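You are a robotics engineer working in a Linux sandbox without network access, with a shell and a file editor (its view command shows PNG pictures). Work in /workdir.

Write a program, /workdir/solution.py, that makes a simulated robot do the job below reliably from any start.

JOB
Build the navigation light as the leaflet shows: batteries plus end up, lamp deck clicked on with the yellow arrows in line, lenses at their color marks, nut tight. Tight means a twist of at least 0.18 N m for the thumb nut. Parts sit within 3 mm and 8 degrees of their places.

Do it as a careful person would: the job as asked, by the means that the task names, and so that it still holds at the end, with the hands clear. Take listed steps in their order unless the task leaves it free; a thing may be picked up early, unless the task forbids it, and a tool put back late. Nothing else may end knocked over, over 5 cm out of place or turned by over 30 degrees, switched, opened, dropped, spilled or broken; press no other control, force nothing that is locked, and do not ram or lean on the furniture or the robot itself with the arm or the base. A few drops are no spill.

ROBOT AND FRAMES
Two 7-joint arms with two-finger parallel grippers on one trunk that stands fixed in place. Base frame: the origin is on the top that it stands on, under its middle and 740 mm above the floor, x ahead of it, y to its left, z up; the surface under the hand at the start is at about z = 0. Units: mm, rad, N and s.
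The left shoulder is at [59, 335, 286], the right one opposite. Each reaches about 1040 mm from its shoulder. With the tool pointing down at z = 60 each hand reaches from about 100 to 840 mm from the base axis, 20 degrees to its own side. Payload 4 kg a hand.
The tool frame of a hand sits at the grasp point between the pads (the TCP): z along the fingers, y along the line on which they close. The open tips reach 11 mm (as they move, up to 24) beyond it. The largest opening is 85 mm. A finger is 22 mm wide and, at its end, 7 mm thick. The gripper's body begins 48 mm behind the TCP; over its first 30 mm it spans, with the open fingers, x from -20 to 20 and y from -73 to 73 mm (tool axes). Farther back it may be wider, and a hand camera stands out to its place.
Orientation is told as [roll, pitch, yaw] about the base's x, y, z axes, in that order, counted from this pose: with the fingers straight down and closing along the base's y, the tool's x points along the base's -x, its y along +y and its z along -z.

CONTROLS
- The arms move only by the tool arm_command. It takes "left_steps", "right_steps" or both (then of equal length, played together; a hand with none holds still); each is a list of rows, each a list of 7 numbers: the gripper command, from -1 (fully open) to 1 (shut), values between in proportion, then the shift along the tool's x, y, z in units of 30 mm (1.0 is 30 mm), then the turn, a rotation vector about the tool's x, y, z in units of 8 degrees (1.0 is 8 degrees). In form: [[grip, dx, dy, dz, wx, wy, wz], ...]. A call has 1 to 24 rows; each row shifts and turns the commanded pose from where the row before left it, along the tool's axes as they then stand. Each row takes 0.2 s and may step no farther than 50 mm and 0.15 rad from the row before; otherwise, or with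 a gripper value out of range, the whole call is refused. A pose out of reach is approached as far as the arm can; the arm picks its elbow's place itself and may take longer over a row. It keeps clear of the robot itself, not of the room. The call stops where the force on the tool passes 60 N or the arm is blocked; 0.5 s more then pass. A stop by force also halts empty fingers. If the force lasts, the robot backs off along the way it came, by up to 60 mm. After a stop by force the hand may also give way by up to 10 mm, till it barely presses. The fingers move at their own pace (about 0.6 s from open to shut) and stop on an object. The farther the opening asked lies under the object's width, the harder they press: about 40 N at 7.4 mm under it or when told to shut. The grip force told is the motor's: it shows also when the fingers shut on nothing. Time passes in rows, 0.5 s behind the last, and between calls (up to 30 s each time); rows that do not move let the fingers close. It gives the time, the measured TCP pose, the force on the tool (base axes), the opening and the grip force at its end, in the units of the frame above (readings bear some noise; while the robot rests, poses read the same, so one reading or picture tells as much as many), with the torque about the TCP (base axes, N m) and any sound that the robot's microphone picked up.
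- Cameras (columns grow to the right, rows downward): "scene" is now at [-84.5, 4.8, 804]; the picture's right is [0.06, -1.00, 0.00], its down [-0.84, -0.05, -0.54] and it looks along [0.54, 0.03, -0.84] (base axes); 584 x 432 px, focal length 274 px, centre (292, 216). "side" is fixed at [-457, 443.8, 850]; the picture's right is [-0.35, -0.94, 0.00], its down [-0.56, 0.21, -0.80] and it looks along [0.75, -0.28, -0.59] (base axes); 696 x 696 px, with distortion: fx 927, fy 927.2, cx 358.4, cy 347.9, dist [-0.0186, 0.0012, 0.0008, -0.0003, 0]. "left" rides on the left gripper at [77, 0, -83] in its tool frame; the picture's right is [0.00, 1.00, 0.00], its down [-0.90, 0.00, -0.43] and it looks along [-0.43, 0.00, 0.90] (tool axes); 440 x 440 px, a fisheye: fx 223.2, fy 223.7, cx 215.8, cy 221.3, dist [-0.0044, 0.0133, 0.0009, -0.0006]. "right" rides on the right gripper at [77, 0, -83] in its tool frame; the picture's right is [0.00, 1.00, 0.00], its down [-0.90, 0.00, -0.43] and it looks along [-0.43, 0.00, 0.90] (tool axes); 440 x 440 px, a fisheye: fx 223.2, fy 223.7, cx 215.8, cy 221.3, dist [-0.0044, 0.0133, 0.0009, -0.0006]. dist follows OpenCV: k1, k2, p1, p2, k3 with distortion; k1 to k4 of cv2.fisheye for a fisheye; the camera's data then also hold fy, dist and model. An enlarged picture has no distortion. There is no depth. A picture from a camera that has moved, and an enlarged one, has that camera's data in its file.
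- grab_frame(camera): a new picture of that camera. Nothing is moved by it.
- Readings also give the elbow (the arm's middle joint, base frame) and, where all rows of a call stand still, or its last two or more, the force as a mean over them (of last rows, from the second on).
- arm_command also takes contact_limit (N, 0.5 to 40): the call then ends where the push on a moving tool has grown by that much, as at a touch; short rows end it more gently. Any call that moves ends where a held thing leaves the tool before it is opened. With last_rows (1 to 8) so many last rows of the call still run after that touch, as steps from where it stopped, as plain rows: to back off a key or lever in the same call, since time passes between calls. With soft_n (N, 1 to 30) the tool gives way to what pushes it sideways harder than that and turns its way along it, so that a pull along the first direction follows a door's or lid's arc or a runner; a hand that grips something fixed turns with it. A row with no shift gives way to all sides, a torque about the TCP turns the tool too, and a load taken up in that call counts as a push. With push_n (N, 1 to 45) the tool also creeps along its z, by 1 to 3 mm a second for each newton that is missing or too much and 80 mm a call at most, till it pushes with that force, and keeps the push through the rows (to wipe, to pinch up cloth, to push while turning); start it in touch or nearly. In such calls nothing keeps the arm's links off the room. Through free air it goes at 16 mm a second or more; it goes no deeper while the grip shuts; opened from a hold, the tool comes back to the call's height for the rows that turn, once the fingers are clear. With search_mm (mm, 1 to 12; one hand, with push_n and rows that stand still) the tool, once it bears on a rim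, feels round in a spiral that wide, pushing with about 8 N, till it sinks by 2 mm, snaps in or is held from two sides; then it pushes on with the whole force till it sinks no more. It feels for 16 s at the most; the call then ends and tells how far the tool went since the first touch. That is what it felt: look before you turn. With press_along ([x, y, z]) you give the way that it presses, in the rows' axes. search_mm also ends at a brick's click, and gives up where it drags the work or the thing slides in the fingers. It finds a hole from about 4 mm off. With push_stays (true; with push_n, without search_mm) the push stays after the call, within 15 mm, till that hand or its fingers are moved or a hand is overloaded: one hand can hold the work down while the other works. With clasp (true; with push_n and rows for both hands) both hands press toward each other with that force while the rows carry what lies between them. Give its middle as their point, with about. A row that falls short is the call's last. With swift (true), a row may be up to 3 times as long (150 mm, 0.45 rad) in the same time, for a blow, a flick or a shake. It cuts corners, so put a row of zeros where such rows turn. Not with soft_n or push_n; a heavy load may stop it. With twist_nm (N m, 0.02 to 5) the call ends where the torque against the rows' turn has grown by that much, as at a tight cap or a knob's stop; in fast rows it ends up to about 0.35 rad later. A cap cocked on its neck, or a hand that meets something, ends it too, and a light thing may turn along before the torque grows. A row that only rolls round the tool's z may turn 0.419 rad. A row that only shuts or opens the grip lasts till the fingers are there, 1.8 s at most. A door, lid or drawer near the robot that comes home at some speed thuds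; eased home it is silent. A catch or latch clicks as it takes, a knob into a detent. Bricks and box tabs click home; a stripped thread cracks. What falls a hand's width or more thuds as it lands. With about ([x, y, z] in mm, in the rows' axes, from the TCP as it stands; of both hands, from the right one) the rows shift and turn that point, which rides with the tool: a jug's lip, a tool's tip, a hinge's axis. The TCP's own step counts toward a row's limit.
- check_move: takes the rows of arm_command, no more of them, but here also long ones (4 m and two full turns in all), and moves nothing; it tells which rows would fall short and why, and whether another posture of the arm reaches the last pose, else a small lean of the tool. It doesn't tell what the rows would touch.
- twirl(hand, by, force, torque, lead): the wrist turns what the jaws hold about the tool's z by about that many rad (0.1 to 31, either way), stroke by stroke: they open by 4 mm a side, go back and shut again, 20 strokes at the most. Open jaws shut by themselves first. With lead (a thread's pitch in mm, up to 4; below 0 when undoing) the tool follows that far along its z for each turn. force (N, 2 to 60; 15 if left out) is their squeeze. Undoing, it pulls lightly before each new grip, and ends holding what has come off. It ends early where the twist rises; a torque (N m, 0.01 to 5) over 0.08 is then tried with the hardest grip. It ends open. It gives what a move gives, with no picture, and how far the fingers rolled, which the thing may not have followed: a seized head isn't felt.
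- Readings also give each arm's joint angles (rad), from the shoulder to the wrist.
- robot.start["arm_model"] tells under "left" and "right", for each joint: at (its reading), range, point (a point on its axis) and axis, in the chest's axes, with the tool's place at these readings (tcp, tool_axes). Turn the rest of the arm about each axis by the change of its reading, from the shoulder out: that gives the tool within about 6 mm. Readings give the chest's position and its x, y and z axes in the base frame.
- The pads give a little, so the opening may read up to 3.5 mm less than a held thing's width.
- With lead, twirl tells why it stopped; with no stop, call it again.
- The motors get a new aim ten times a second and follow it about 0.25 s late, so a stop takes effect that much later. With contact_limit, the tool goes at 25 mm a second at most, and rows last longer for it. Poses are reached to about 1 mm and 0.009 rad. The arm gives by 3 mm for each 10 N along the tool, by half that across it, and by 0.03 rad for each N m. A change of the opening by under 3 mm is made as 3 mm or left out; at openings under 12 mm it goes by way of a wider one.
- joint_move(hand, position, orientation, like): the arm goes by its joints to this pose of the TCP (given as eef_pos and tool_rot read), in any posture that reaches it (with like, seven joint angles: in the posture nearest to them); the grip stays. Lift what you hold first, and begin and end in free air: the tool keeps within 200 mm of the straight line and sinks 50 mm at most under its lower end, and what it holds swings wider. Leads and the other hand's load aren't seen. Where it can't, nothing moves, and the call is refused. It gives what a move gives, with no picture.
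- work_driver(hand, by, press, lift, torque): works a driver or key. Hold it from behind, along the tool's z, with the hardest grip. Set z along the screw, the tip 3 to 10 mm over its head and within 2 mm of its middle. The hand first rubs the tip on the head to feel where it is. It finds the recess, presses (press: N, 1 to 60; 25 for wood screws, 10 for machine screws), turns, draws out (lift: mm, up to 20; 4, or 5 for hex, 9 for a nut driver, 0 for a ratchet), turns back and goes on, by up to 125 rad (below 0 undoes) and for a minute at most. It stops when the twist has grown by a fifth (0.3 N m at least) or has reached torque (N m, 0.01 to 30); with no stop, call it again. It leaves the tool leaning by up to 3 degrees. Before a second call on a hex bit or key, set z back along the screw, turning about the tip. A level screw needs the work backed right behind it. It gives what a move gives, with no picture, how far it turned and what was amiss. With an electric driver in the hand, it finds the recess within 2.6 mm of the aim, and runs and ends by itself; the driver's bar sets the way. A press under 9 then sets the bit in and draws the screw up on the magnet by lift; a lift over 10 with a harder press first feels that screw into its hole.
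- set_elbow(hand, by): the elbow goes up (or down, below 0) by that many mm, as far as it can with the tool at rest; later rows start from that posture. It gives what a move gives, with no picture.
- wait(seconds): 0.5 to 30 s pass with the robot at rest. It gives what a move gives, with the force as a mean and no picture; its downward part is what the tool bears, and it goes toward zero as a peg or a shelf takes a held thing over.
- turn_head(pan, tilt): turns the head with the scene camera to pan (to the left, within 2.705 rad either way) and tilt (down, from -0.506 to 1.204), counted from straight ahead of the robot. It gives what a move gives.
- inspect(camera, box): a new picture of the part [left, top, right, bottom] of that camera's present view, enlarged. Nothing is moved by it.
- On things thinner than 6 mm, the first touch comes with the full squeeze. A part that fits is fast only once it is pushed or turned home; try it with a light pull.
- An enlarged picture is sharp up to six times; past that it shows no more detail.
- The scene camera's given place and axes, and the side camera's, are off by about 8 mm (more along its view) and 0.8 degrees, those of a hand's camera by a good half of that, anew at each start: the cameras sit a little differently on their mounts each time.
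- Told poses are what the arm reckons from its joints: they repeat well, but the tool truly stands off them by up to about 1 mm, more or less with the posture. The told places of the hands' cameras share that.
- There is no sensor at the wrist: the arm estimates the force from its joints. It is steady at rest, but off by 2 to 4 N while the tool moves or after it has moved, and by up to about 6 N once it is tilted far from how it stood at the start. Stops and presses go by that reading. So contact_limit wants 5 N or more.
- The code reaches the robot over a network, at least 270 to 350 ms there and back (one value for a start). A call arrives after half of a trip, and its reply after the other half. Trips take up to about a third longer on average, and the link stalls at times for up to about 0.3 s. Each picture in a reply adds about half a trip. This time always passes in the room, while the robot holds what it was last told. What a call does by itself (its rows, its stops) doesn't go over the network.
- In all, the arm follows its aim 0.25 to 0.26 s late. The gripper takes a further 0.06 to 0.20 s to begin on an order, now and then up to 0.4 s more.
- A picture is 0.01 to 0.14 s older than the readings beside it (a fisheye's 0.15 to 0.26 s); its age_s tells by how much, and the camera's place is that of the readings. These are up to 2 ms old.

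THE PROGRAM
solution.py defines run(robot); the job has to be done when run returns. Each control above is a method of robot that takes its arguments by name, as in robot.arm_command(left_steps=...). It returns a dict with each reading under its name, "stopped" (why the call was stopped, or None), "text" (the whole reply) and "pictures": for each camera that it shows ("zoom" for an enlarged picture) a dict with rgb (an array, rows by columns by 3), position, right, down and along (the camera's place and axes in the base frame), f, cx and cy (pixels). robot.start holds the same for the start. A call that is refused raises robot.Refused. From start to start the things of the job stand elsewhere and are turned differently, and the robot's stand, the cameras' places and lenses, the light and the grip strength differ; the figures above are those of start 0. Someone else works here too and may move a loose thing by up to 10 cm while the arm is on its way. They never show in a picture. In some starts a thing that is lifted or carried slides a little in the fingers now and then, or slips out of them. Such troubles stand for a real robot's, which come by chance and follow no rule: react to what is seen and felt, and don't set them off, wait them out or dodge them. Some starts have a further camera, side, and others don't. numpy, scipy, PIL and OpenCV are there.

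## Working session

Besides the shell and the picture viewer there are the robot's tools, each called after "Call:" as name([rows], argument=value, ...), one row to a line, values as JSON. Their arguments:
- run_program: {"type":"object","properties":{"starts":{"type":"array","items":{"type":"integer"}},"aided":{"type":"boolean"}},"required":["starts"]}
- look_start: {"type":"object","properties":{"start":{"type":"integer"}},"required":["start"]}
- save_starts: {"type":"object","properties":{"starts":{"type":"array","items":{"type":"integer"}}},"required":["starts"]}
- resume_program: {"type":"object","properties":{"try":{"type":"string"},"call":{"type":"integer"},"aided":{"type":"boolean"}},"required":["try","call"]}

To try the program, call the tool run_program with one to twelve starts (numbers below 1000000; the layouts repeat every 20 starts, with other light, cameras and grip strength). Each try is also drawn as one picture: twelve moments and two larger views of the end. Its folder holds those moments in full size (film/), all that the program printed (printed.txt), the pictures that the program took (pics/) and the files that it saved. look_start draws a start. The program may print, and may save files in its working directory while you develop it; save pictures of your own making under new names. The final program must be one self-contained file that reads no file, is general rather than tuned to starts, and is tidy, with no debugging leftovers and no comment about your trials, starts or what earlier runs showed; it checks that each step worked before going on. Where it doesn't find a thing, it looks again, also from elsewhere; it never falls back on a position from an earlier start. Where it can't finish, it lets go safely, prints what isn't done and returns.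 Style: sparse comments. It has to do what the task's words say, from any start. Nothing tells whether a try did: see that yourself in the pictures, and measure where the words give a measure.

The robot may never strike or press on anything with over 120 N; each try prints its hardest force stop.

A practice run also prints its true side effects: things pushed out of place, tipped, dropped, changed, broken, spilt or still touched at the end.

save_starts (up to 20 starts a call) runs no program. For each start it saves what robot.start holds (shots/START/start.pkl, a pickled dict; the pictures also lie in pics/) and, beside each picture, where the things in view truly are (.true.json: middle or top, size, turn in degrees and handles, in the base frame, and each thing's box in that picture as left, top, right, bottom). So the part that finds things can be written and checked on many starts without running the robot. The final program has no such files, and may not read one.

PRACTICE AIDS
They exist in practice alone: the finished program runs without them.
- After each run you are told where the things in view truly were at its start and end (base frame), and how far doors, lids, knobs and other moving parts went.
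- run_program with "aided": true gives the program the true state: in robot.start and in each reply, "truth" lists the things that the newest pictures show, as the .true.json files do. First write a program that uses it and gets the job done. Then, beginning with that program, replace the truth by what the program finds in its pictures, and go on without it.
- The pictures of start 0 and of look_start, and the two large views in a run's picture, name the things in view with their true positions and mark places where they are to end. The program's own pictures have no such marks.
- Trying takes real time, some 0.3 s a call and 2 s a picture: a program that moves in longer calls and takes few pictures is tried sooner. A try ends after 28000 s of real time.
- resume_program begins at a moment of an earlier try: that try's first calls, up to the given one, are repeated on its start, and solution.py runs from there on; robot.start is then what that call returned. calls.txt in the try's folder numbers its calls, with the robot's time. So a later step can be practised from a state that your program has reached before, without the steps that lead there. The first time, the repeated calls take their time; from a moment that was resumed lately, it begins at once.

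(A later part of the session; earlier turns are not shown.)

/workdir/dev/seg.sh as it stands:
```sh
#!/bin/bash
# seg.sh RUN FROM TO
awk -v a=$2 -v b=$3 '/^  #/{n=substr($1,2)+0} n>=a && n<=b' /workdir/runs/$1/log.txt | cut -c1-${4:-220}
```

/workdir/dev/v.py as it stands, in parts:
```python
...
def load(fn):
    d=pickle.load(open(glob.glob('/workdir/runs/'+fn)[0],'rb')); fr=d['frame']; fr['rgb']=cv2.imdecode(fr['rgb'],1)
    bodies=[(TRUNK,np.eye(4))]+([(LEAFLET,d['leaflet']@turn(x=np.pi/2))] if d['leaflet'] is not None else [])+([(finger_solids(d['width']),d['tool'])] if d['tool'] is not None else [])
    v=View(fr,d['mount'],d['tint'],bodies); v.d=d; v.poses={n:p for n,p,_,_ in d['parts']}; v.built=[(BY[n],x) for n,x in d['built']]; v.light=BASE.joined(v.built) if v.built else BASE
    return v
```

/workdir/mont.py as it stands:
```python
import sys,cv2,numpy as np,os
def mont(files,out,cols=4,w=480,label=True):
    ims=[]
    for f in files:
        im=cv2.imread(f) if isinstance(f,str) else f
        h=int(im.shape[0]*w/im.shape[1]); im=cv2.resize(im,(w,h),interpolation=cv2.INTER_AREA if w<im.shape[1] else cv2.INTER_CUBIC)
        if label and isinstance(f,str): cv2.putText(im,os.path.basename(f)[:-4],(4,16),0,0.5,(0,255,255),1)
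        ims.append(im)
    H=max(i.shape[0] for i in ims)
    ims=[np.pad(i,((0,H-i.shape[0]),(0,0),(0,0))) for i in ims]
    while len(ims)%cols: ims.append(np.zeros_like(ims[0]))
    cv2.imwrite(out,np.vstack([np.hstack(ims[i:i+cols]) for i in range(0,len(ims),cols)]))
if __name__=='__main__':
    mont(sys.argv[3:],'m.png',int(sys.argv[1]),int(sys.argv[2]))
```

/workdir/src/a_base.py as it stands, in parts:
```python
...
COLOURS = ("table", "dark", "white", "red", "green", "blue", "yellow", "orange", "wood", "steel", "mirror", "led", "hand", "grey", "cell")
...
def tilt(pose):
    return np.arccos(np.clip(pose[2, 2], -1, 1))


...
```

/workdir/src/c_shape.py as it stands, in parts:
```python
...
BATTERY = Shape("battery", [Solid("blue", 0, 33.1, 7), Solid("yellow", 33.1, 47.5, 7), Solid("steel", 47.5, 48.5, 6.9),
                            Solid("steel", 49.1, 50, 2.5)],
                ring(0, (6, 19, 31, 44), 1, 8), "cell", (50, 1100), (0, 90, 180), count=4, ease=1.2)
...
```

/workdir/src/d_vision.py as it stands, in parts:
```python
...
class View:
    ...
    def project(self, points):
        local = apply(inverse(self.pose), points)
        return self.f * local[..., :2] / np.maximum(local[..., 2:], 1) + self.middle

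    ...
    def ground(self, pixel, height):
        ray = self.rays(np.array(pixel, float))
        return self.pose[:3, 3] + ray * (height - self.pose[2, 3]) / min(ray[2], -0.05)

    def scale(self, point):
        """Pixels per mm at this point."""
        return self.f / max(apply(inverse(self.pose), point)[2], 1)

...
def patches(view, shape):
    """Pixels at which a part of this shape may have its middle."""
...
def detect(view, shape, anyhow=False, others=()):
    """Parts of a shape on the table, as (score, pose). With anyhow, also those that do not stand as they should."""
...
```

```bash
cd /workdir; for d in runs/038_start46 runs/038_start58 runs/038_start57 runs/033_start44 runs/033_start53; do echo == $d; grep -A12 -m1 "thumb nut height" $d/log.txt | cut -c1-290; done; grep "twirl" runs/038_start25/log.txt | cut -c1-700; grep -l "pop" runs/*/log.txt
```

```text
== runs/038_start46
   thumb nut height 6.0 off [-0.31  0.22]
  #355 [632.1] arm_c r {'push_n': 10} p[336.9, -116.3, 159.7] r[0.009, 0.003, -2.971] F[-1.3, -1.3, 9.9] Tz0.07 w25.5/40.4  
   thumb nut height 6.0 off [-0.21  0.22]
  #356 [680.5] twirl r {'by': np.float64(10.446080171828202), 'lead': 1.0, 'force': 15, 'torque': 0.25} p[337.4, -118.4, 157.8] r[0.005, 0.011, 2.285] F[-0.5, -0.1, 0.3] Tz0.0 w38.5/0.1  fingers rolled: 10.437 | strokes: 5
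  #357 [728.8] twirl r {'by': np.float64(10.446080171828202), 'lead': 1.0, 'force': 15, 'torque': 0.25} p[335.6, -117.7, 156.0] r[-0.005, 0.011, 1.26] F[1.0, -0.9, 0.7] Tz-0.1 w38.5/0.0  fingers rolled: 10.437 | strokes: 5
  #358 [776.8] twirl r {'by': np.float64(10.446080171828202), 'lead': 1.0, 'force': 15, 'torque': 0.25} p[334.6, -116.5, 154.2] r[0.0, 0.007, 0.239] F[1.9, 1.4, 1.9] Tz-0.13 w38.5/0.0  fingers rolled: 10.437 | strokes: 5
  #359 [777.9] arm_c r  p[334.6, -116.5, 154.2] r[0.0, 0.007, 0.239] F[1.5, 1.5, 2.2] Tz-0.12 w38.5/0.1  
  #360 [781.9] arm_c r  p[335.3, -116.6, 153.8] r[-0.004, -0.003, -1.813] F[1.6, -0.7, 1.1] Tz0.06 w38.5/0.1  
   measure base 0.82 (333.9 -117.1 -0.0|y152.5 t0.0) was (336.4 -116.3 -0.0|y169.8 t0.0) TRUE d[ 1.4 -0.3 46.2] y62.0 t0
  #362 [785.3] arm_c r  p[334.5, -116.9, 153.5] r[0.004, -0.005, -1.916] F[0.4, 0.5, 0.7] Tz0.02 w38.5/0.1  
  #363 [786.7] arm_c r  p[334.5, -116.9, 153.3] r[0.002, -0.005, -1.916] F[0.8, 0.2, 0.4] Tz0.03 w25.5/40.7  
  #364 [788.4] arm_c r {'push_n': 16} p[334.5, -116.8, 153.2] r[0.004, -0.004, -1.915] F[-1.3, -1.2, 15.4] Tz0.04 w25.5/40.9  
  #365 [793.8] arm_c r {'push_n': 16, 'twist_nm': 0.38} p[334.6, -115.8, 153.0] r[-0.002, 0.002, 2.072] F[-1.6, -1.8, 13.7] Tz-0.03 w25.2/40.6  
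== runs/038_start58
   thumb nut height 9.0 off [0.07 0.01]
  #404 [794.5] arm_c l {'push_n': 10} p[235.2, -147.2, 162.3] r[0.002, -0.002, -2.855] F[-1.3, 2.5, 9.3] Tz0.33 w25.2/40.5  
   thumb nut height 9.0 off [ 0.07 -0.09]
  #405 [857.8] twirl l {'by': np.float64(16.652187167182998), 'lead': 1.0, 'force': 15, 'torque': 0.25} p[237.8, -147.9, 160.0] r[-0.002, -0.002, -0.654] F[0.2, -1.0, -1.3] Tz0.07 w38.5/0.1  fingers rolled: 16.65 | strokes: 6
  #406 [917.3] twirl l {'by': np.float64(16.652187167182998), 'lead': 1.0, 'force': 15, 'torque': 0.25} p[237.8, -147.1, 157.7] r[-0.012, 0.012, -1.536] F[0.0, 0.2, -0.9] Tz0.19 w38.5/0.0  fingers rolled: 13.439 | strokes: 5
  #407 [986.8] twirl l {'by': np.float64(16.652187167182998), 'lead': 1.0, 'force': 15, 'torque': 0.25} p[238.4, -147.4, 154.9] r[0.014, 0.01, 0.054] F[-1.0, 0.7, -1.7] Tz0.05 w38.5/0.0  fingers rolled: 10.978 | strokes: 6
  #408 [987.9] arm_c l  p[238.4, -147.4, 154.9] r[0.014, 0.01, 0.054] F[-0.9, 0.7, -1.7] Tz0.06 w38.5/0.0  
  #409 [991.0] arm_c l  p[238.2, -147.9, 154.5] r[-0.009, -0.021, 2.934] F[-0.1, 0.6, -1.4] Tz0.14 w38.5/0.0  
   measure base 0.58 (237.0 -147.4 0.0|y30.3 t0.0) was (235.6 -147.0 0.0|y16.7 t0.0) TRUE d[-2.4 -0.  46.3] y117.0 t0
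  #411 [996.3] arm_c l  p[236.4, -147.4, 153.2] r[-0.002, -0.005, 2.835] F[0.2, -0.1, 0.2] Tz0.11 w38.5/0.0  
  #412 [997.7] arm_c l  p[236.7, -146.9, 153.3] r[-0.002, -0.003, 2.836] F[0.4, 1.7, -0.2] Tz0.11 w25.6/40.7  
  #413 [999.4] arm_c l {'push_n': 16} p[236.8, -147.0, 153.2] r[0.0, -0.005, 2.835] F[-2.2, 5.8, 16.9] Tz0.09 w25.6/40.7  
  #414 [1001.8] arm_c l {'push_n': 16, 'twist_nm': 0.38} p[238.1, -147.2, 151.4] r[0.002, 0.002, 2.416] F[-0.5, 1.5, -1.2] Tz0.13 w25.2/41.1 STOP:stopped in row 5 (left hand): the torque grew by the amount asked; the commanded pose is now the measured one 
== runs/038_start57
   thumb nut height 5.6 off [-0.24 -0.47]
  #339 [597.0] arm_c l {'push_n': 10} p[315.3, -27.2, 160.0] r[-0.007, -0.004, -1.716] F[-1.7, 2.6, 11.2] Tz0.14 w26.0/51.2  
   thumb nut height 5.6 off [-0.14 -0.57]
  #340 [633.1] twirl l {'by': np.float64(9.617663907242413), 'lead': 1.0, 'force': 15, 'torque': 0.25} p[314.6, -28.6, 158.7] r[0.018, 0.002, 1.236] F[0.6, 0.2, -2.0] Tz0.11 w38.7/0.0  fingers rolled: 9.617 | strokes: 4
  #341 [679.5] twirl l {'by': np.float64(9.617663907242413), 'lead': 1.0, 'force': 15, 'torque': 0.25} p[313.9, -26.7, 157.9] r[0.028, 0.005, 1.046] F[0.5, 0.7, 1.4] Tz0.08 w38.7/0.0  fingers rolled: 9.617 | strokes: 5
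  #342 [725.3] twirl l {'by': np.float64(9.617663907242413), 'lead': 1.0, 'force': 15, 'torque': 0.25} p[312.7, -26.0, 156.5] r[0.042, 0.007, 0.848] F[1.1, -0.1, 0.1] Tz0.02 w38.7/0.0  fingers rolled: 9.617 | strokes: 5
  #343 [726.3] arm_c l  p[312.6, -26.0, 156.4] r[0.042, 0.007, 0.848] F[1.1, -0.1, 0.2] Tz0.01 w38.7/0.1  
  #344 [728.8] arm_c l  p[312.4, -26.9, 156.9] r[-0.019, -0.038, -3.032] F[1.1, -0.1, -0.1] Tz0.19 w38.7/0.1  
   measure base 0.92 (310.5 -24.0 -0.0|y-178.2 t0.0) was (313.5 -26.4 0.0|y-178.2 t0.0) TRUE d[ 1.5 -1.4 46.3] y86.0 t0
  #346 [731.9] arm_c l  p[310.2, -24.0, 153.6] r[0.002, -0.005, -3.129] F[1.4, -0.4, 0.4] Tz0.14 w38.7/0.1  
  #347 [733.3] arm_c l  p[310.6, -24.5, 153.6] r[0.003, -0.005, -3.128] F[1.9, -2.3, 0.7] Tz0.15 w25.6/50.7  
  #348 [734.9] arm_c l {'push_n': 16} p[310.6, -25.1, 153.1] r[0.005, -0.005, -3.128] F[-1.0, -1.2, 15.4] Tz0.18 w25.6/50.9  
  #349 [740.3] arm_c l {'push_n': 16, 'twist_nm': 0.38} p[312.2, -24.6, 151.5] r[-0.004, 0.005, 0.854] F[1.0, 4.3, 15.7] Tz0.14 w25.6/50.8  
== runs/033_start44
   thumb nut height 6.0 off [ 0.06 -0.35]
  #341 [599.7] arm_c l {'push_n': 10} p[339.8, 56.1, 159.2] r[0.003, 0.003, 1.353] F[0.9, 3.2, 9.2] Tz0.06 w25.2/47.9  
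   thumb nut height 6.0 off [ 0.14 -0.45]
  #342 [646.6] twirl l {'by': np.float64(10.49854751231889), 'lead': 1.0, 'force': 15, 'torque': 0.25} p[339.4, 54.9, 157.4] r[-0.005, -0.002, 0.277] F[1.9, -0.2, -0.3] Tz0.04 w37.9/0.0  fingers rolled: 10.507 | strokes: 5
  #343 [693.8] twirl l {'by': np.float64(10.49854751231889), 'lead': 1.0, 'force': 15, 'torque': 0.25} p[339.2, 54.9, 156.2] r[-0.019, -0.012, -0.794] F[1.0, 1.1, -2.0] Tz-0.03 w37.9/0.0  fingers rolled: 10.507 | strokes: 5
  #344 [749.8] twirl l {'by': np.float64(10.49854751231889), 'lead': 1.0, 'force': 15, 'torque': 0.25} p[338.7, 56.0, 154.9] r[-0.021, 0.023, 1.264] F[0.4, -0.4, -2.2] Tz0.11 w37.9/0.0  fingers rolled: 10.507 | strokes: 5
  #345 [750.8] arm_c l  p[338.7, 56.1, 154.8] r[-0.021, 0.023, 1.264] F[0.4, -0.4, -2.2] Tz0.13 w37.9/0.0  
  #346 [753.3] arm_c l  p[338.6, 55.8, 155.2] r[0.035, 0.0, -2.81] F[0.8, 0.7, -0.5] Tz0.07 w37.9/0.1  
   measure base 0.90 (338.1 56.7 -0.0|y175.0 t0.0) was (339.2 56.2 0.0|y177.7 t0.0) TRUE d[ 0.2  1.2 46.3] y77.0 t0
  #348 [755.9] arm_c l  p[339.2, 56.4, 154.1] r[0.002, -0.006, -2.908] F[0.2, 2.5, -2.1] Tz0.16 w37.9/0.2  
  #349 [757.3] arm_c l  p[339.2, 55.9, 154.0] r[0.002, -0.006, -2.908] F[1.0, -0.3, -1.7] Tz0.01 w25.2/47.2  
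  #350 [759.0] arm_c l {'push_n': 16} p[339.3, 55.4, 153.6] r[0.007, -0.007, -2.91] F[-1.8, 1.6, 16.7] Tz-0.06 w25.2/47.7  
  #351 [764.4] arm_c l {'push_n': 16, 'twist_nm': 0.38} p[338.6, 55.3, 152.6] r[-0.005, 0.009, 1.077] F[-2.4, -0.1, 16.3] Tz0.01 w25.2/47.5  
== runs/033_start53
   thumb nut height 5.6 off [-0.55 -0.37]
  #342 [641.3] arm_c l {'push_n': 10} p[327.9, -85.1, 159.8] r[0.004, 0.005, -1.948] F[-2.2, 2.5, 9.9] Tz0.21 w25.3/44.9  
   thumb nut height 5.6 off [-0.51 -0.45]
  #343 [677.4] twirl l {'by': np.float64(9.633631393590317), 'lead': 1.0, 'force': 15, 'torque': 0.25} p[328.5, -84.3, 158.3] r[-0.004, -0.011, 0.984] F[0.5, 1.0, -1.9] Tz0.12 w38.0/0.0  fingers rolled: 9.634 | strokes: 4
  #344 [723.4] twirl l {'by': np.float64(9.633631393590317), 'lead': 1.0, 'force': 15, 'torque': 0.25} p[328.5, -84.5, 156.7] r[0.0, -0.017, 0.769] F[0.1, -0.6, -1.5] Tz-0.01 w38.0/0.0  fingers rolled: 9.634 | strokes: 5
  #345 [769.6] twirl l {'by': np.float64(9.633631393590317), 'lead': 1.0, 'force': 15, 'torque': 0.25} p[331.1, -85.4, 154.9] r[0.012, -0.019, 0.559] F[1.8, -0.7, -1.9] Tz-0.01 w38.0/0.0  fingers rolled: 9.634 | strokes: 5
  #346 [770.7] arm_c l  p[331.1, -85.4, 155.0] r[0.012, -0.019, 0.559] F[1.8, -0.7, -1.6] Tz-0.01 w38.0/0.1  
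  #347 [774.2] arm_c l  p[331.3, -85.2, 154.7] r[-0.016, 0.012, -3.11] F[0.5, -0.5, -1.8] Tz0.15 w38.0/0.0  
   measure base 0.85 (329.6 -83.0 -0.0|y-95.6 t0.0) was (327.7 -82.9 -0.0|y-91.6 t0.0) TRUE d[-3.3  1.1 46.2] y174.0 t0
  #349 [777.1] arm_c l  p[330.2, -82.7, 153.0] r[0.002, 0.005, 3.077] F[1.1, -0.1, -1.1] Tz-0.01 w38.0/0.1  
  #350 [778.6] arm_c l  p[330.0, -83.2, 153.2] r[0.002, 0.007, 3.077] F[0.6, -2.5, -0.7] Tz-0.01 w25.6/44.6  
  #351 [780.2] arm_c l {'push_n': 16} p[329.9, -84.1, 152.7] r[0.007, 0.007, 3.077] F[-2.1, -1.8, 15.8] Tz0.05 w25.6/45.3  
  #352 [785.7] arm_c l {'push_n': 16, 'twist_nm': 0.38} p[331.7, -83.6, 151.0] r[-0.008, 0.0, 0.782] F[0.8, 0.7, 16.1] Tz0.14 w25.3/44.5  
  #419 [788.5] twirl l {'by': np.float64(10.33758952787125), 'lead': 1.0, 'force': 15, 'torque': 0.25} p[208.3, -100.4, 158.5] r[0.003, -0.005, -1.208] F[-0.7, 1.8, -1.9] Tz0.13 w25.2/46.9 STOP:it has come off its thread and is still held heard: pop | fingers rolled: 1.257 | strokes: 2 | stopped: it has come off its thread and is still held
runs/026_start21/log.txt
runs/038_start25/log.txt
```

```bash
cd /workdir; grep -h "stroke\|heard" runs/038_start25/log.txt | tail -32 | cut -c1-200; python mont.py 3 420 runs/038_start25/o410_left_grip.jpg runs/038_start25/o422_left_measure.jpg runs/038_start25/o535_left_measure.jpg
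```

```text
  #253 [487.2] arm_c l {'push_n': 22} p[208.8, -100.1, 106.7] r[-0.004, 0.009, 2.48] F[-2.0, 9.6, 21.4] Tz0.04 w8.9/46.8  heard: snap
   lamp deck height -0.1 ['heard: snap']
  #419 [788.5] twirl l {'by': np.float64(10.33758952787125), 'lead': 1.0, 'force': 15, 'torque': 0.25} p[208.3, -100.4, 158.5] r[0.003, -0.005, -1.208] F[-0.7, 1.8, -1.9] Tz0.13 w25.2/46.9 STOP:it has
  #420 [789.8] arm_c l  p[208.4, -100.5, 158.3] r[0.002, -0.003, -1.209] F[-0.8, 1.3, -2.3] Tz0.14 w38.4/0.1  heard: snap
  #425 [800.1] arm_c l {'push_n': 16} p[211.0, -102.2, 153.1] r[0.002, 0.007, 2.948] F[-0.5, 7.4, 16.2] Tz0.19 w25.2/47.0  heard: pop
   stroke 2.31 [('base', [210.0, -100.0, 22.0], 92.0), (' nut', [210.0, -101.0, 137.0], -37.0)]
  #427 [807.3] arm_c l  p[208.2, -103.1, 151.8] r[0.0, 0.004, 0.642] F[-0.4, 1.1, -1.1] Tz0.18 w38.9/0.1  heard: snap
  #432 [817.1] arm_c l {'push_n': 16} p[210.1, -103.3, 152.5] r[0.002, -0.002, -2.82] F[-2.8, 6.0, 15.8] Tz0.05 w25.7/47.1  heard: pop
   stroke 2.29 [('base', [210.0, -100.0, 22.0], 92.0), (' nut', [210.0, -102.0, 137.0], -160.0)]
  #434 [824.7] arm_c l  p[210.4, -103.3, 150.1] r[0.003, 0.005, 1.173] F[0.1, 0.7, -0.9] Tz0.02 w38.9/0.3  heard: snap
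  #439 [834.1] arm_c l {'push_n': 16} p[210.2, -103.3, 153.2] r[0.0, -0.002, -2.807] F[-3.3, 7.3, 16.8] Tz0.12 w25.9/46.6  heard: pop
   stroke 2.29 [('base', [210.0, -101.0, 22.0], 92.0), (' nut', [211.0, -103.0, 136.0], 69.0)]
   stroke 2.3 [('base', [211.0, -101.0, 22.0], 92.0), (' nut', [211.0, -103.0, 136.0], -66.0)]
   stroke 2.29 [('base', [211.0, -102.0, 22.0], 92.0), (' nut', [211.0, -102.0, 135.0], 171.0)]
   stroke 2.3 [('base', [211.0, -102.0, 22.0], 92.0), (' nut', [211.0, -104.0, 135.0], 39.0)]
   stroke 2.3 [('base', [211.0, -103.0, 22.0], 92.0), (' nut', [212.0, -104.0, 135.0], -97.0)]
   stroke 2.3 [('base', [211.0, -103.0, 22.0], 92.0), (' nut', [212.0, -104.0, 134.0], 140.0)]
   stroke 2.3 [('base', [211.0, -103.0, 22.0], 92.0), (' nut', [212.0, -105.0, 134.0], 8.0)]
   stroke 2.3 [('base', [212.0, -104.0, 22.0], 92.0), (' nut', [212.0, -106.0, 134.0], -127.0)]
   stroke 2.3 [('base', [212.0, -104.0, 22.0], 92.0), (' nut', [212.0, -108.0, 134.0], 109.0)]
   stroke 2.3 [('base', [212.0, -104.0, 22.0], 92.0), (' nut', [212.0, -108.0, 134.0], -20.0)]
   stroke 2.3 [('base', [212.0, -104.0, 22.0], 92.0), (' nut', [213.0, -107.0, 133.0], -151.0)]
   stroke 2.3 [('base', [212.0, -104.0, 22.0], 92.0), (' nut', [211.0, -108.0, 133.0], 81.0)]
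   stroke 2.3 [('base', [212.0, -104.0, 22.0], 92.0), (' nut', [212.0, -108.0, 133.0], -46.0)]
   stroke 2.3 [('base', [212.0, -105.0, 22.0], 91.0), (' nut', [212.0, -108.0, 132.0], -176.0)]
```

View /workdir/m.png

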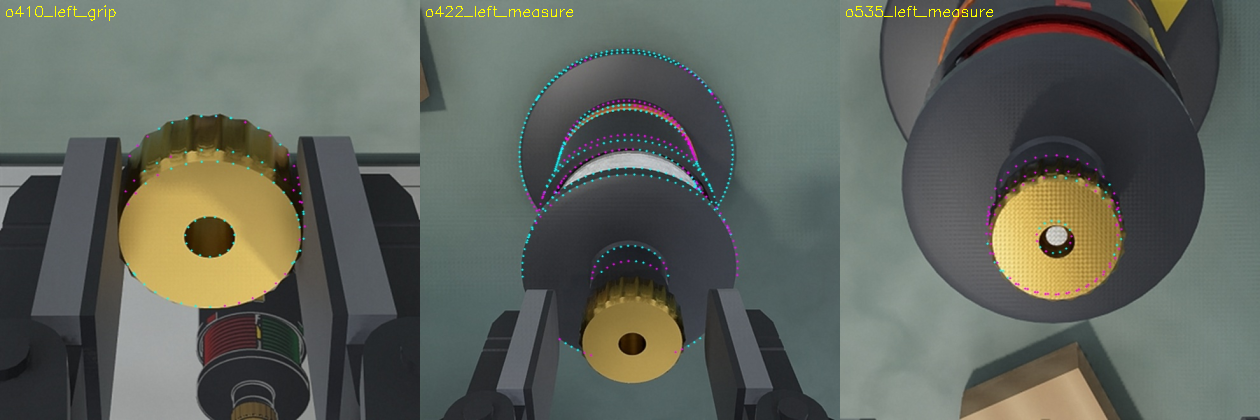

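```bash
cd /workdir; cat > dev/bias.py <<'X'
import sys,re,glob
for d in sorted(sum((glob.glob(f'/workdir/runs/{a}*') for a in sys.argv[1:]),[])):
    h='?'; out={'l':[],'r':[]}; prev=''
    for l in open(d+'/log.txt'):
        m=re.match(r'  #\d+ \S+ \S+ ([lr]) ',l)
        if m: h=m[1]
        m=re.match(r'   grip (.*) q([\d.]+) \[(\S+) (\S+) (\S+)\|',l)
        if m and not prev.startswith('   grip'): out[h].append(f"{m[1].split()[-1][:3]} {m[4]}")
        prev=l
    print(d[-11:]); print('   L',', '.join(out['l'])); print('   R',', '.join(out['r']))
X
python dev/bias.py 038 033_start4 033_start5[0-3]; grep -B3 -A6 pop runs/026_start21/log.txt | cut -c1-260 | head -40; grep -n "twirl" runs/038_start46/calls.txt | head -2
```

```text
033_start44
   L bat -1.1, len -1.3, lid 0.5, nut 0.2
   R bat 0.5, bat -0.2, bat 0.5, rin 0.3, dec 0.3, dec -0.3, rin -0.3, len -0.2, len 0.3
033_start46
   L 
   R 
033_start47
   L bat -1.0, bat -1.2, dec 1.2, dec 0.5, rin -0.2
   R bat 1.4, bat -0.5, rin -0.3, len 0.3, len -0.4, len -0.1, lid 0.2, nut 0.7
033_start48
   L 
   R bat -0.3, bat 0.4, bat 0.3, bat 0.3, rin 0.9, dec 0.0, dec 0.7, dec 0.2, rin -0.1, len 0.0, len 0.0, len -0.2, len 0.6, len 0.4, lid 1.1, nut 0.4, nut 0.4
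033_start49
   L bat -0.3, bat -1.3, bat -0.6, bat -1.5, bat -0.7, rin -0.9, len 0.7, len 0.1, lid 0.1, nut 0.5
   R dec -0.8, dec -0.3, rin -0.2, len 0.3
033_start51
   L rin 0.2, dec -0.5, dec 1.1, rin 1.1, len -0.7, len 1.6, len 0.3, len -2.3, lid -1.2, nut -0.3, nut 0.8, nut 0.0
   R bat 0.4, bat 0.4, bat -0.5, bat -0.0
033_start53
   L bat -1.0, dec 0.7, lid -1.1, nut -1.4
   R bat -0.1, bat 0.0, bat 0.5, rin 0.6, dec 0.4, rin 0.0, len -0.0, len 0.2, len -0.4
038_start25
   L rin 0.1, dec 0.6, dec 0.6, lid -1.5, nut -1.3, nut -1.3
   R bat 1.0, bat 1.2, bat 0.4, bat 0.6, rin 0.7, len 0.7, len 0.9, len -0.5
038_start46
   L rin -0.4, len -0.1, len -0.6, len -0.0
   R bat -0.3, bat -0.7, bat 0.1, bat -0.1, rin -0.6, dec 0.1, dec -0.2, len 0.4, lid -0.8, nut 0.2, nut -0.4
038_start48
   L 
   R bat -0.0, bat 0.2, bat 0.5, bat 0.0, rin 0.9, dec -0.8, dec 0.2, rin 0.4, len 0.7, len -0.1, len 0.4, len 2.1, len -0.3, lid 0.5, nut 0.2, nut -0.6
038_start55
   L 
   R bat 0.2
038_start57
   L dec 0.6, dec -1.4, rin -1.4, lid -1.2, nut -1.8
   R bat 0.7, bat -0.4, bat -0.0, bat -0.4, rin 0.4, len 0.1, len 0.2, len -0.5
038_start58
   L bat -0.7, rin 1.1, len -1.2, len 0.2, lid 0.1, nut 0.1
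   R bat -0.3, bat -0.5, bat -0.6, rin 0.3, dec -0.2, dec 0.5, len 0.9
  #450 [791.7] arm_c l {'contact_limit': 9} p[397.3, -219.7, 175.3] r[-0.003, 0.0, 2.892] F[-1.3, 0.6, 1.9] Tz0.07 w25.2/46.9  stops so far: 3, the hardest at 70 N
  #451 [792.8] arm_c l  p[397.4, -219.7, 175.6] r[-0.003, 0.0, 2.892] F[-1.1, 0.6, 1.8] Tz0.07 w25.2/46.8  stops so far: 3, the hardest at 70 N
  #452 [794.0] arm_c l  p[397.7, -219.8, 168.8] r[-0.003, 0.0, 2.892] F[-0.5, 0.0, 2.6] Tz-0.08 w25.2/47.1  stops so far: 3, the hardest at 70 N
  #453 [795.7] arm_c l {'contact_limit': 7} p[397.0, -220.3, 158.3] r[-0.003, -0.002, 2.892] F[-0.9, -0.1, 1.6] Tz0.12 w25.2/46.7 STOP:stopped in row 4 (left hand): the force on the tool changed by as much as was asked; the commanded pose now li heard: pop | s
   thumb nut height 5.7 off [-0.78  0.  ]
  #454 [797.3] arm_c l {'push_n': 10} p[397.4, -220.4, 158.3] r[-0.002, -0.002, 2.892] F[-3.3, 1.1, 8.9] Tz0.12 w25.2/47.4  stops so far: 3, the hardest at 70 N
   thumb nut height 5.7 off [-0.39 -0.12]
  #455 [834.1] twirl l {'by': np.float64(9.907947967439407), 'lead': 1.0, 'force': 15, 'torque': 0.3} p[398.0, -220.9, 156.7] r[-0.005, -0.005, -0.738] F[-3.4, 0.0, 0.4] Tz0.11 w38.1/0.1  heard: snap | stops so far: 3, the hardest at 70 N | fingers rolled: 9.9
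  #456 [889.6] twirl l {'by': np.float64(9.907947967439407), 'lead': 1.0, 'force': 15, 'torque': 0.3} p[397.3, -220.6, 155.0] r[0.005, 0.01, 1.911] F[-2.2, 0.9, 0.9] Tz0.05 w38.1/0.0  stops so far: 3, the hardest at 70 N | fingers rolled: 9.913 | strokes: 5
  #457 [935.7] twirl l {'by': np.float64(9.907947967439407), 'lead': 1.0, 'force': 15, 'torque': 0.3} p[396.1, -221.5, 153.0] r[0.005, 0.023, 1.417] F[-0.6, -0.5, -0.1] Tz-0.07 w38.1/0.2  stops so far: 3, the hardest at 70 N | fingers rolled: 9.913 | strokes: 
356:356 680.5 s twirl
357:357 728.8 s twirl
```

```bash
cd /workdir/dev; ./seg.sh 038_start58 128 176 190; grep "seen battery" ../runs/038_start58/log.txt | head; cd ..; ls runs/038_start58/o13[3-9]* runs/038_start58/o16[3-9]*
```

```text
  #128 [261.5] arm_c l {'contact_limit': 9} p[246.1, -129.3, 107.5] r[-0.004, 0.004, -2.082] F[-0.8, -1.2, -0.9] Tz0.29 w14.0/40.8  
  #129 [263.9] arm_c l {'contact_limit': 7} p[246.2, -129.9, 77.0] r[-0.006, 0.002, -2.082] F[0.3, 1.0, 2.6] Tz0.27 w14.0/41.0  
   battery height -0.0 off [ 0.23 -0.15]
  #130 [265.6] arm_c l {'push_n': 10} p[246.4, -130.0, 76.9] r[-0.004, 0.002, -2.082] F[0.8, 3.1, 9.7] Tz0.26 w14.0/41.2  
   battery height -0.1 off [ 0.53 -0.31]
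  #131 [267.4] arm_c l  p[246.3, -130.0, 76.8] r[-0.006, 0.004, -2.082] F[0.7, -0.1, 0.0] Tz0.26 w20.5/0.1  
  #132 [269.3] arm_c l  p[245.7, -129.9, 137.1] r[-0.004, 0.004, -2.082] F[-0.5, -0.3, -0.8] Tz0.01 w20.5/0.1  
   measure base 0.78 (235.3 -146.0 -0.0|y14.5 t0.0) was (235.7 -145.9 -0.0|y15.8 t0.0) TRUE d[-1.3  0.1 12.2] y-74.0 t0
   confirm battery q0.73 (0.4 -0.2 0.3|y0.0 t0.3) TRUE d[-1.3 -0.   0.3] y1.0 t0
STATE 134 3
pick battery right False cost 1.88 tool (211.7 377.0 55.2|y-40.0 t18.0) goal (340.0 -15.0 0.0|y0.0 t0.0)
  #135 [275.6] joint l  p[510.7, 328.9, 643.4] r[0.745, -0.301, -1.26] F[1.3, -1.1, -2.3] Tz0.04 w20.5/0.1  
  #136 [278.7] joint r  p[554.9, 1.1, 432.0] r[0.436, 0.157, -0.995] F[1.1, 1.1, -0.9] Tz0.0 w20.5/0.0  
  #137 [281.6] joint r  p[232.5, 359.5, 136.4] r[0.003, 0.316, -0.7] F[0.5, 1.5, -1.4] Tz-0.02 w20.5/0.1  
  #138 [283.6] arm_c r  p[231.5, 360.4, 136.1] r[0.003, 0.316, -0.7] F[0.6, 0.1, -1.2] Tz-0.05 w31.7/0.0  
   measure battery 0.04 (207.0 374.1 -0.0|y-0.0 t0.0) was (206.6 381.3 -0.0|y-0.0 t0.0) TRUE d[-1.4 15.3 -0. ] y57.0 t0
search battery [206.63 381.25  25.  ]
  #140 [287.2] joint r  p[558.4, -2.8, 433.5] r[0.398, 0.258, -1.178] F[0.2, 1.7, -0.8] Tz-0.08 w31.7/0.1  
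  #141 [289.6] joint r  p[510.9, -328.9, 643.2] r[0.773, 0.176, -1.747] F[-0.9, -2.3, -1.4] Tz0.09 w31.7/0.0  
  #142 [293.5] joint l  p[206.3, 390.7, 250.4] r[0.0, -0.004, -1.573] F[0.7, 0.6, -0.1] Tz0.16 w20.5/0.0  
  #144 [297.9] joint l  p[511.1, 328.1, 643.2] r[0.747, 0.284, -1.864] F[1.4, -0.6, -2.2] Tz0.09 w20.5/0.1  
   seen battery 1.10 (206.6 381.2 0.0|y-0.0 t0.0) was None
   seen green lens 1.00 (439.6 433.0 0.0|y-135.7 t0.0) was (439.7 433.0 0.0|y-135.8 t0.0)
   seen lid 0.94 (382.6 -221.1 0.0|y-0.0 t0.0) was (382.6 -221.1 0.0|y-0.0 t0.0)
   seen red lens 0.93 (271.8 93.8 0.0|y-25.2 t0.0) was (271.8 93.8 0.0|y-25.1 t0.0)
   seen thumb nut 0.91 (275.9 -348.9 0.0|y-0.0 t0.0) was (275.9 -348.9 0.0|y0.0 t0.0)
   seen white lens 0.91 (276.2 194.6 0.0|y105.9 t0.0) was (276.2 194.6 0.0|y105.8 t0.0)
   seen seal ring 0.90 (291.2 317.7 0.0|y0.0 t0.0) was (291.2 317.7 0.0|y0.0 t0.0)
   seen cell block 0.85 (371.1 182.0 0.0|y90.0 t0.0) was (371.1 182.0 0.0|y90.0 t0.0)
   seen base 0.81 (236.1 -137.9 0.0|y14.7 t0.0) was (235.3 -146.0 -0.0|y14.5 t0.0)
   seen lamp ring 0.73 (245.4 -237.2 0.0|y-0.0 t0.0) was (245.4 -237.2 0.0|y-0.0 t0.0)
   seen lamp deck 0.73 (69.2 -168.0 30.4|y102.4 t88.5) was (69.2 -168.0 30.4|y102.4 t88.5)
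pick battery right False cost 1.09 tool (209.9 375.4 55.2|y-60.0 t18.0) goal (355.0 0.0 0.0|y0.0 t0.0)
  #163 [346.0] joint r  p[545.7, 143.0, 427.9] r[0.41, 0.297, -1.325] F[2.2, 0.1, 0.0] Tz0.15 w31.7/0.2  
  #164 [348.3] joint r  p[222.7, 352.6, 135.4] r[0.003, 0.31, -1.047] F[0.8, 2.3, -0.1] Tz0.06 w31.7/0.0  
  #165 [349.4] arm_c r  p[223.0, 352.5, 135.8] r[0.003, 0.312, -1.047] F[0.7, 2.3, 0.0] Tz0.06 w31.7/0.0  
   measure battery 0.00 (207.6 380.7 0.0|y-0.0 t0.0) was (206.6 381.2 0.0|y-0.0 t0.0) TRUE d[-1.4 15.2  0. ] y57.0 t0
search battery [206.57 381.19  25.  ]
  #167 [353.4] joint r  p[551.0, 67.3, 488.3] r[0.344, 0.381, -1.506] F[-0.4, -0.2, -1.1] Tz-0.09 w31.7/0.0  
  #168 [356.2] joint r  p[510.3, -327.5, 642.4] r[0.689, 0.422, -2.025] F[-1.8, -1.1, -0.4] Tz0.03 w31.7/0.0  
  #169 [360.1] joint l  p[215.4, 385.9, 250.1] r[-0.003, 0.003, -2.622] F[1.0, -0.4, -0.1] Tz0.04 w20.5/0.0  
   seen battery 0.57 (206.9 365.0 0.0|y0.0 t0.0) was None
   measure battery 0.89 (206.9 365.2 0.0|y-0.0 t0.0) was (206.9 365.0 0.0|y0.0 t0.0) TRUE d[-1.1 -1.   0. ] y57.0 t0
pick battery right True cost 4.27 tool (207.9 359.3 59.0|y100.0 t0.0) goal (229.2 -149.8 18.0|y-120.3 t0.0)
  #172 [365.3] joint l  p[511.2, 328.9, 642.4] r[0.175, 0.77, -2.889] F[0.8, -0.1, -2.9] Tz0.21 w20.5/0.1  
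  #173 [371.8] joint r  p[555.5, 74.7, 505.6] r[-0.314, 0.246, 2.892] F[-0.7, 0.5, 1.5] Tz-0.08 w31.7/0.0  
  #174 [378.8] joint r  p[208.7, 359.4, 144.7] r[0.002, -0.003, 1.747] F[0.3, 1.8, 0.2] Tz-0.02 w31.7/0.0  
  #175 [379.9] arm_c r  p[208.5, 359.3, 144.3] r[0.002, -0.002, 1.747] F[0.4, 1.7, 0.2] Tz-0.02 w31.7/0.0  
   measure battery 1.09 (208.2 366.0 0.0|y0.0 t0.0) was (206.9 365.2 0.0|y-0.0 t0.0) TRUE d[-1.1 -0.8  0. ] y57.0 t0
   seen battery 1.11 (206.6 381.3 -0.0|y-0.0 t0.0) was None
   seen battery 1.02 (369.4 24.3 -0.0|y-0.0 t0.0) was None
   seen battery 0.99 (436.1 32.7 -0.0|y0.0 t0.0) was None
   seen battery 0.86 (384.3 304.9 0.0|y0.0 t0.0) was None
   seen battery 1.10 (206.6 381.2 0.0|y-0.0 t0.0) was None
   seen battery 0.57 (206.9 365.0 0.0|y0.0 t0.0) was None
runs/038_start58/o133_left_measure.jpg
runs/038_start58/o134_left_confirm.jpg
runs/038_start58/o139_right_measure.jpg
runs/038_start58/o166_right_measure.jpg
```

```bash
cd /workdir/dev; python raw.py 4 038_start58/v139_right.pkl 038_start58/v166_right.pkl 038_start58/v143_left.pkl 038_start58/v170_left.pkl; ls -la m.png ../m.png; cat raw.py; cat > t4.py <<'X'
from v import *
for f in ('139_right','166_right','143_left','170_left'):
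    v=load(f'038_start58/v{f}.pkl'); print(f,patches(v,BATTERY),[(round(s,2),p[:3,3],round(tilt(p),2)) for s,p in detect(v,BATTERY,True)], v.project(np.array([208,366,25.])))
    m=(v.share[COLOURS.index('cell')]>.5).astype('u1'); m=cv2.medianBlur(cv2.morphologyEx(m, cv2.MORPH_CLOSE, np.ones((5, 5))), 3); n,l,st,c=cv2.connectedComponentsWithStats(m)
    print([(cc.round(),s[4],round(s[4]/v.scale(v.ground(cc,15))**2)) for cc,s in zip(c[1:],st[1:]) if s[4]>15])
X
python t4.py
```

```text
-rw-r--r-- 1 agent agent 1590800 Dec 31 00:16 ../m.png
from v import *
ims=[]
for f in sys.argv[2:]:
    v=load(f); im=v.rgb[...,::-1].copy(); im=np.clip(255*(im/255.)**0.7,0,255).astype('u1'); cv2.putText(im,f[-26:],(3,12),0,.4,(0,255,255)); ims.append(cv2.resize(im,(620,620),interpolation=cv2.INTER_CUBIC))
n=int(sys.argv[1]); ims+=[ims[0]*0]*(-len(ims)%n)
cv2.imwrite('/workdir/m.png',np.vstack([np.hstack(ims[i:i+n]) for i in range(0,len(ims),n)]))
139_right [] [] [177.06 266.4 ]
[]
166_right [] [] [194.69 277.97]
[]
143_left [] [] [221.91 272.53]
[]
170_left [array([234.14, 252.77])] [(np.float64(0.57), array([206.94, 365.01,   0.  ]), np.float64(0.0))] [233.99 260.16]
[(array([234., 253.]), np.int32(56), 55)]ls: cannot access 'm.png': No such file or directory
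```

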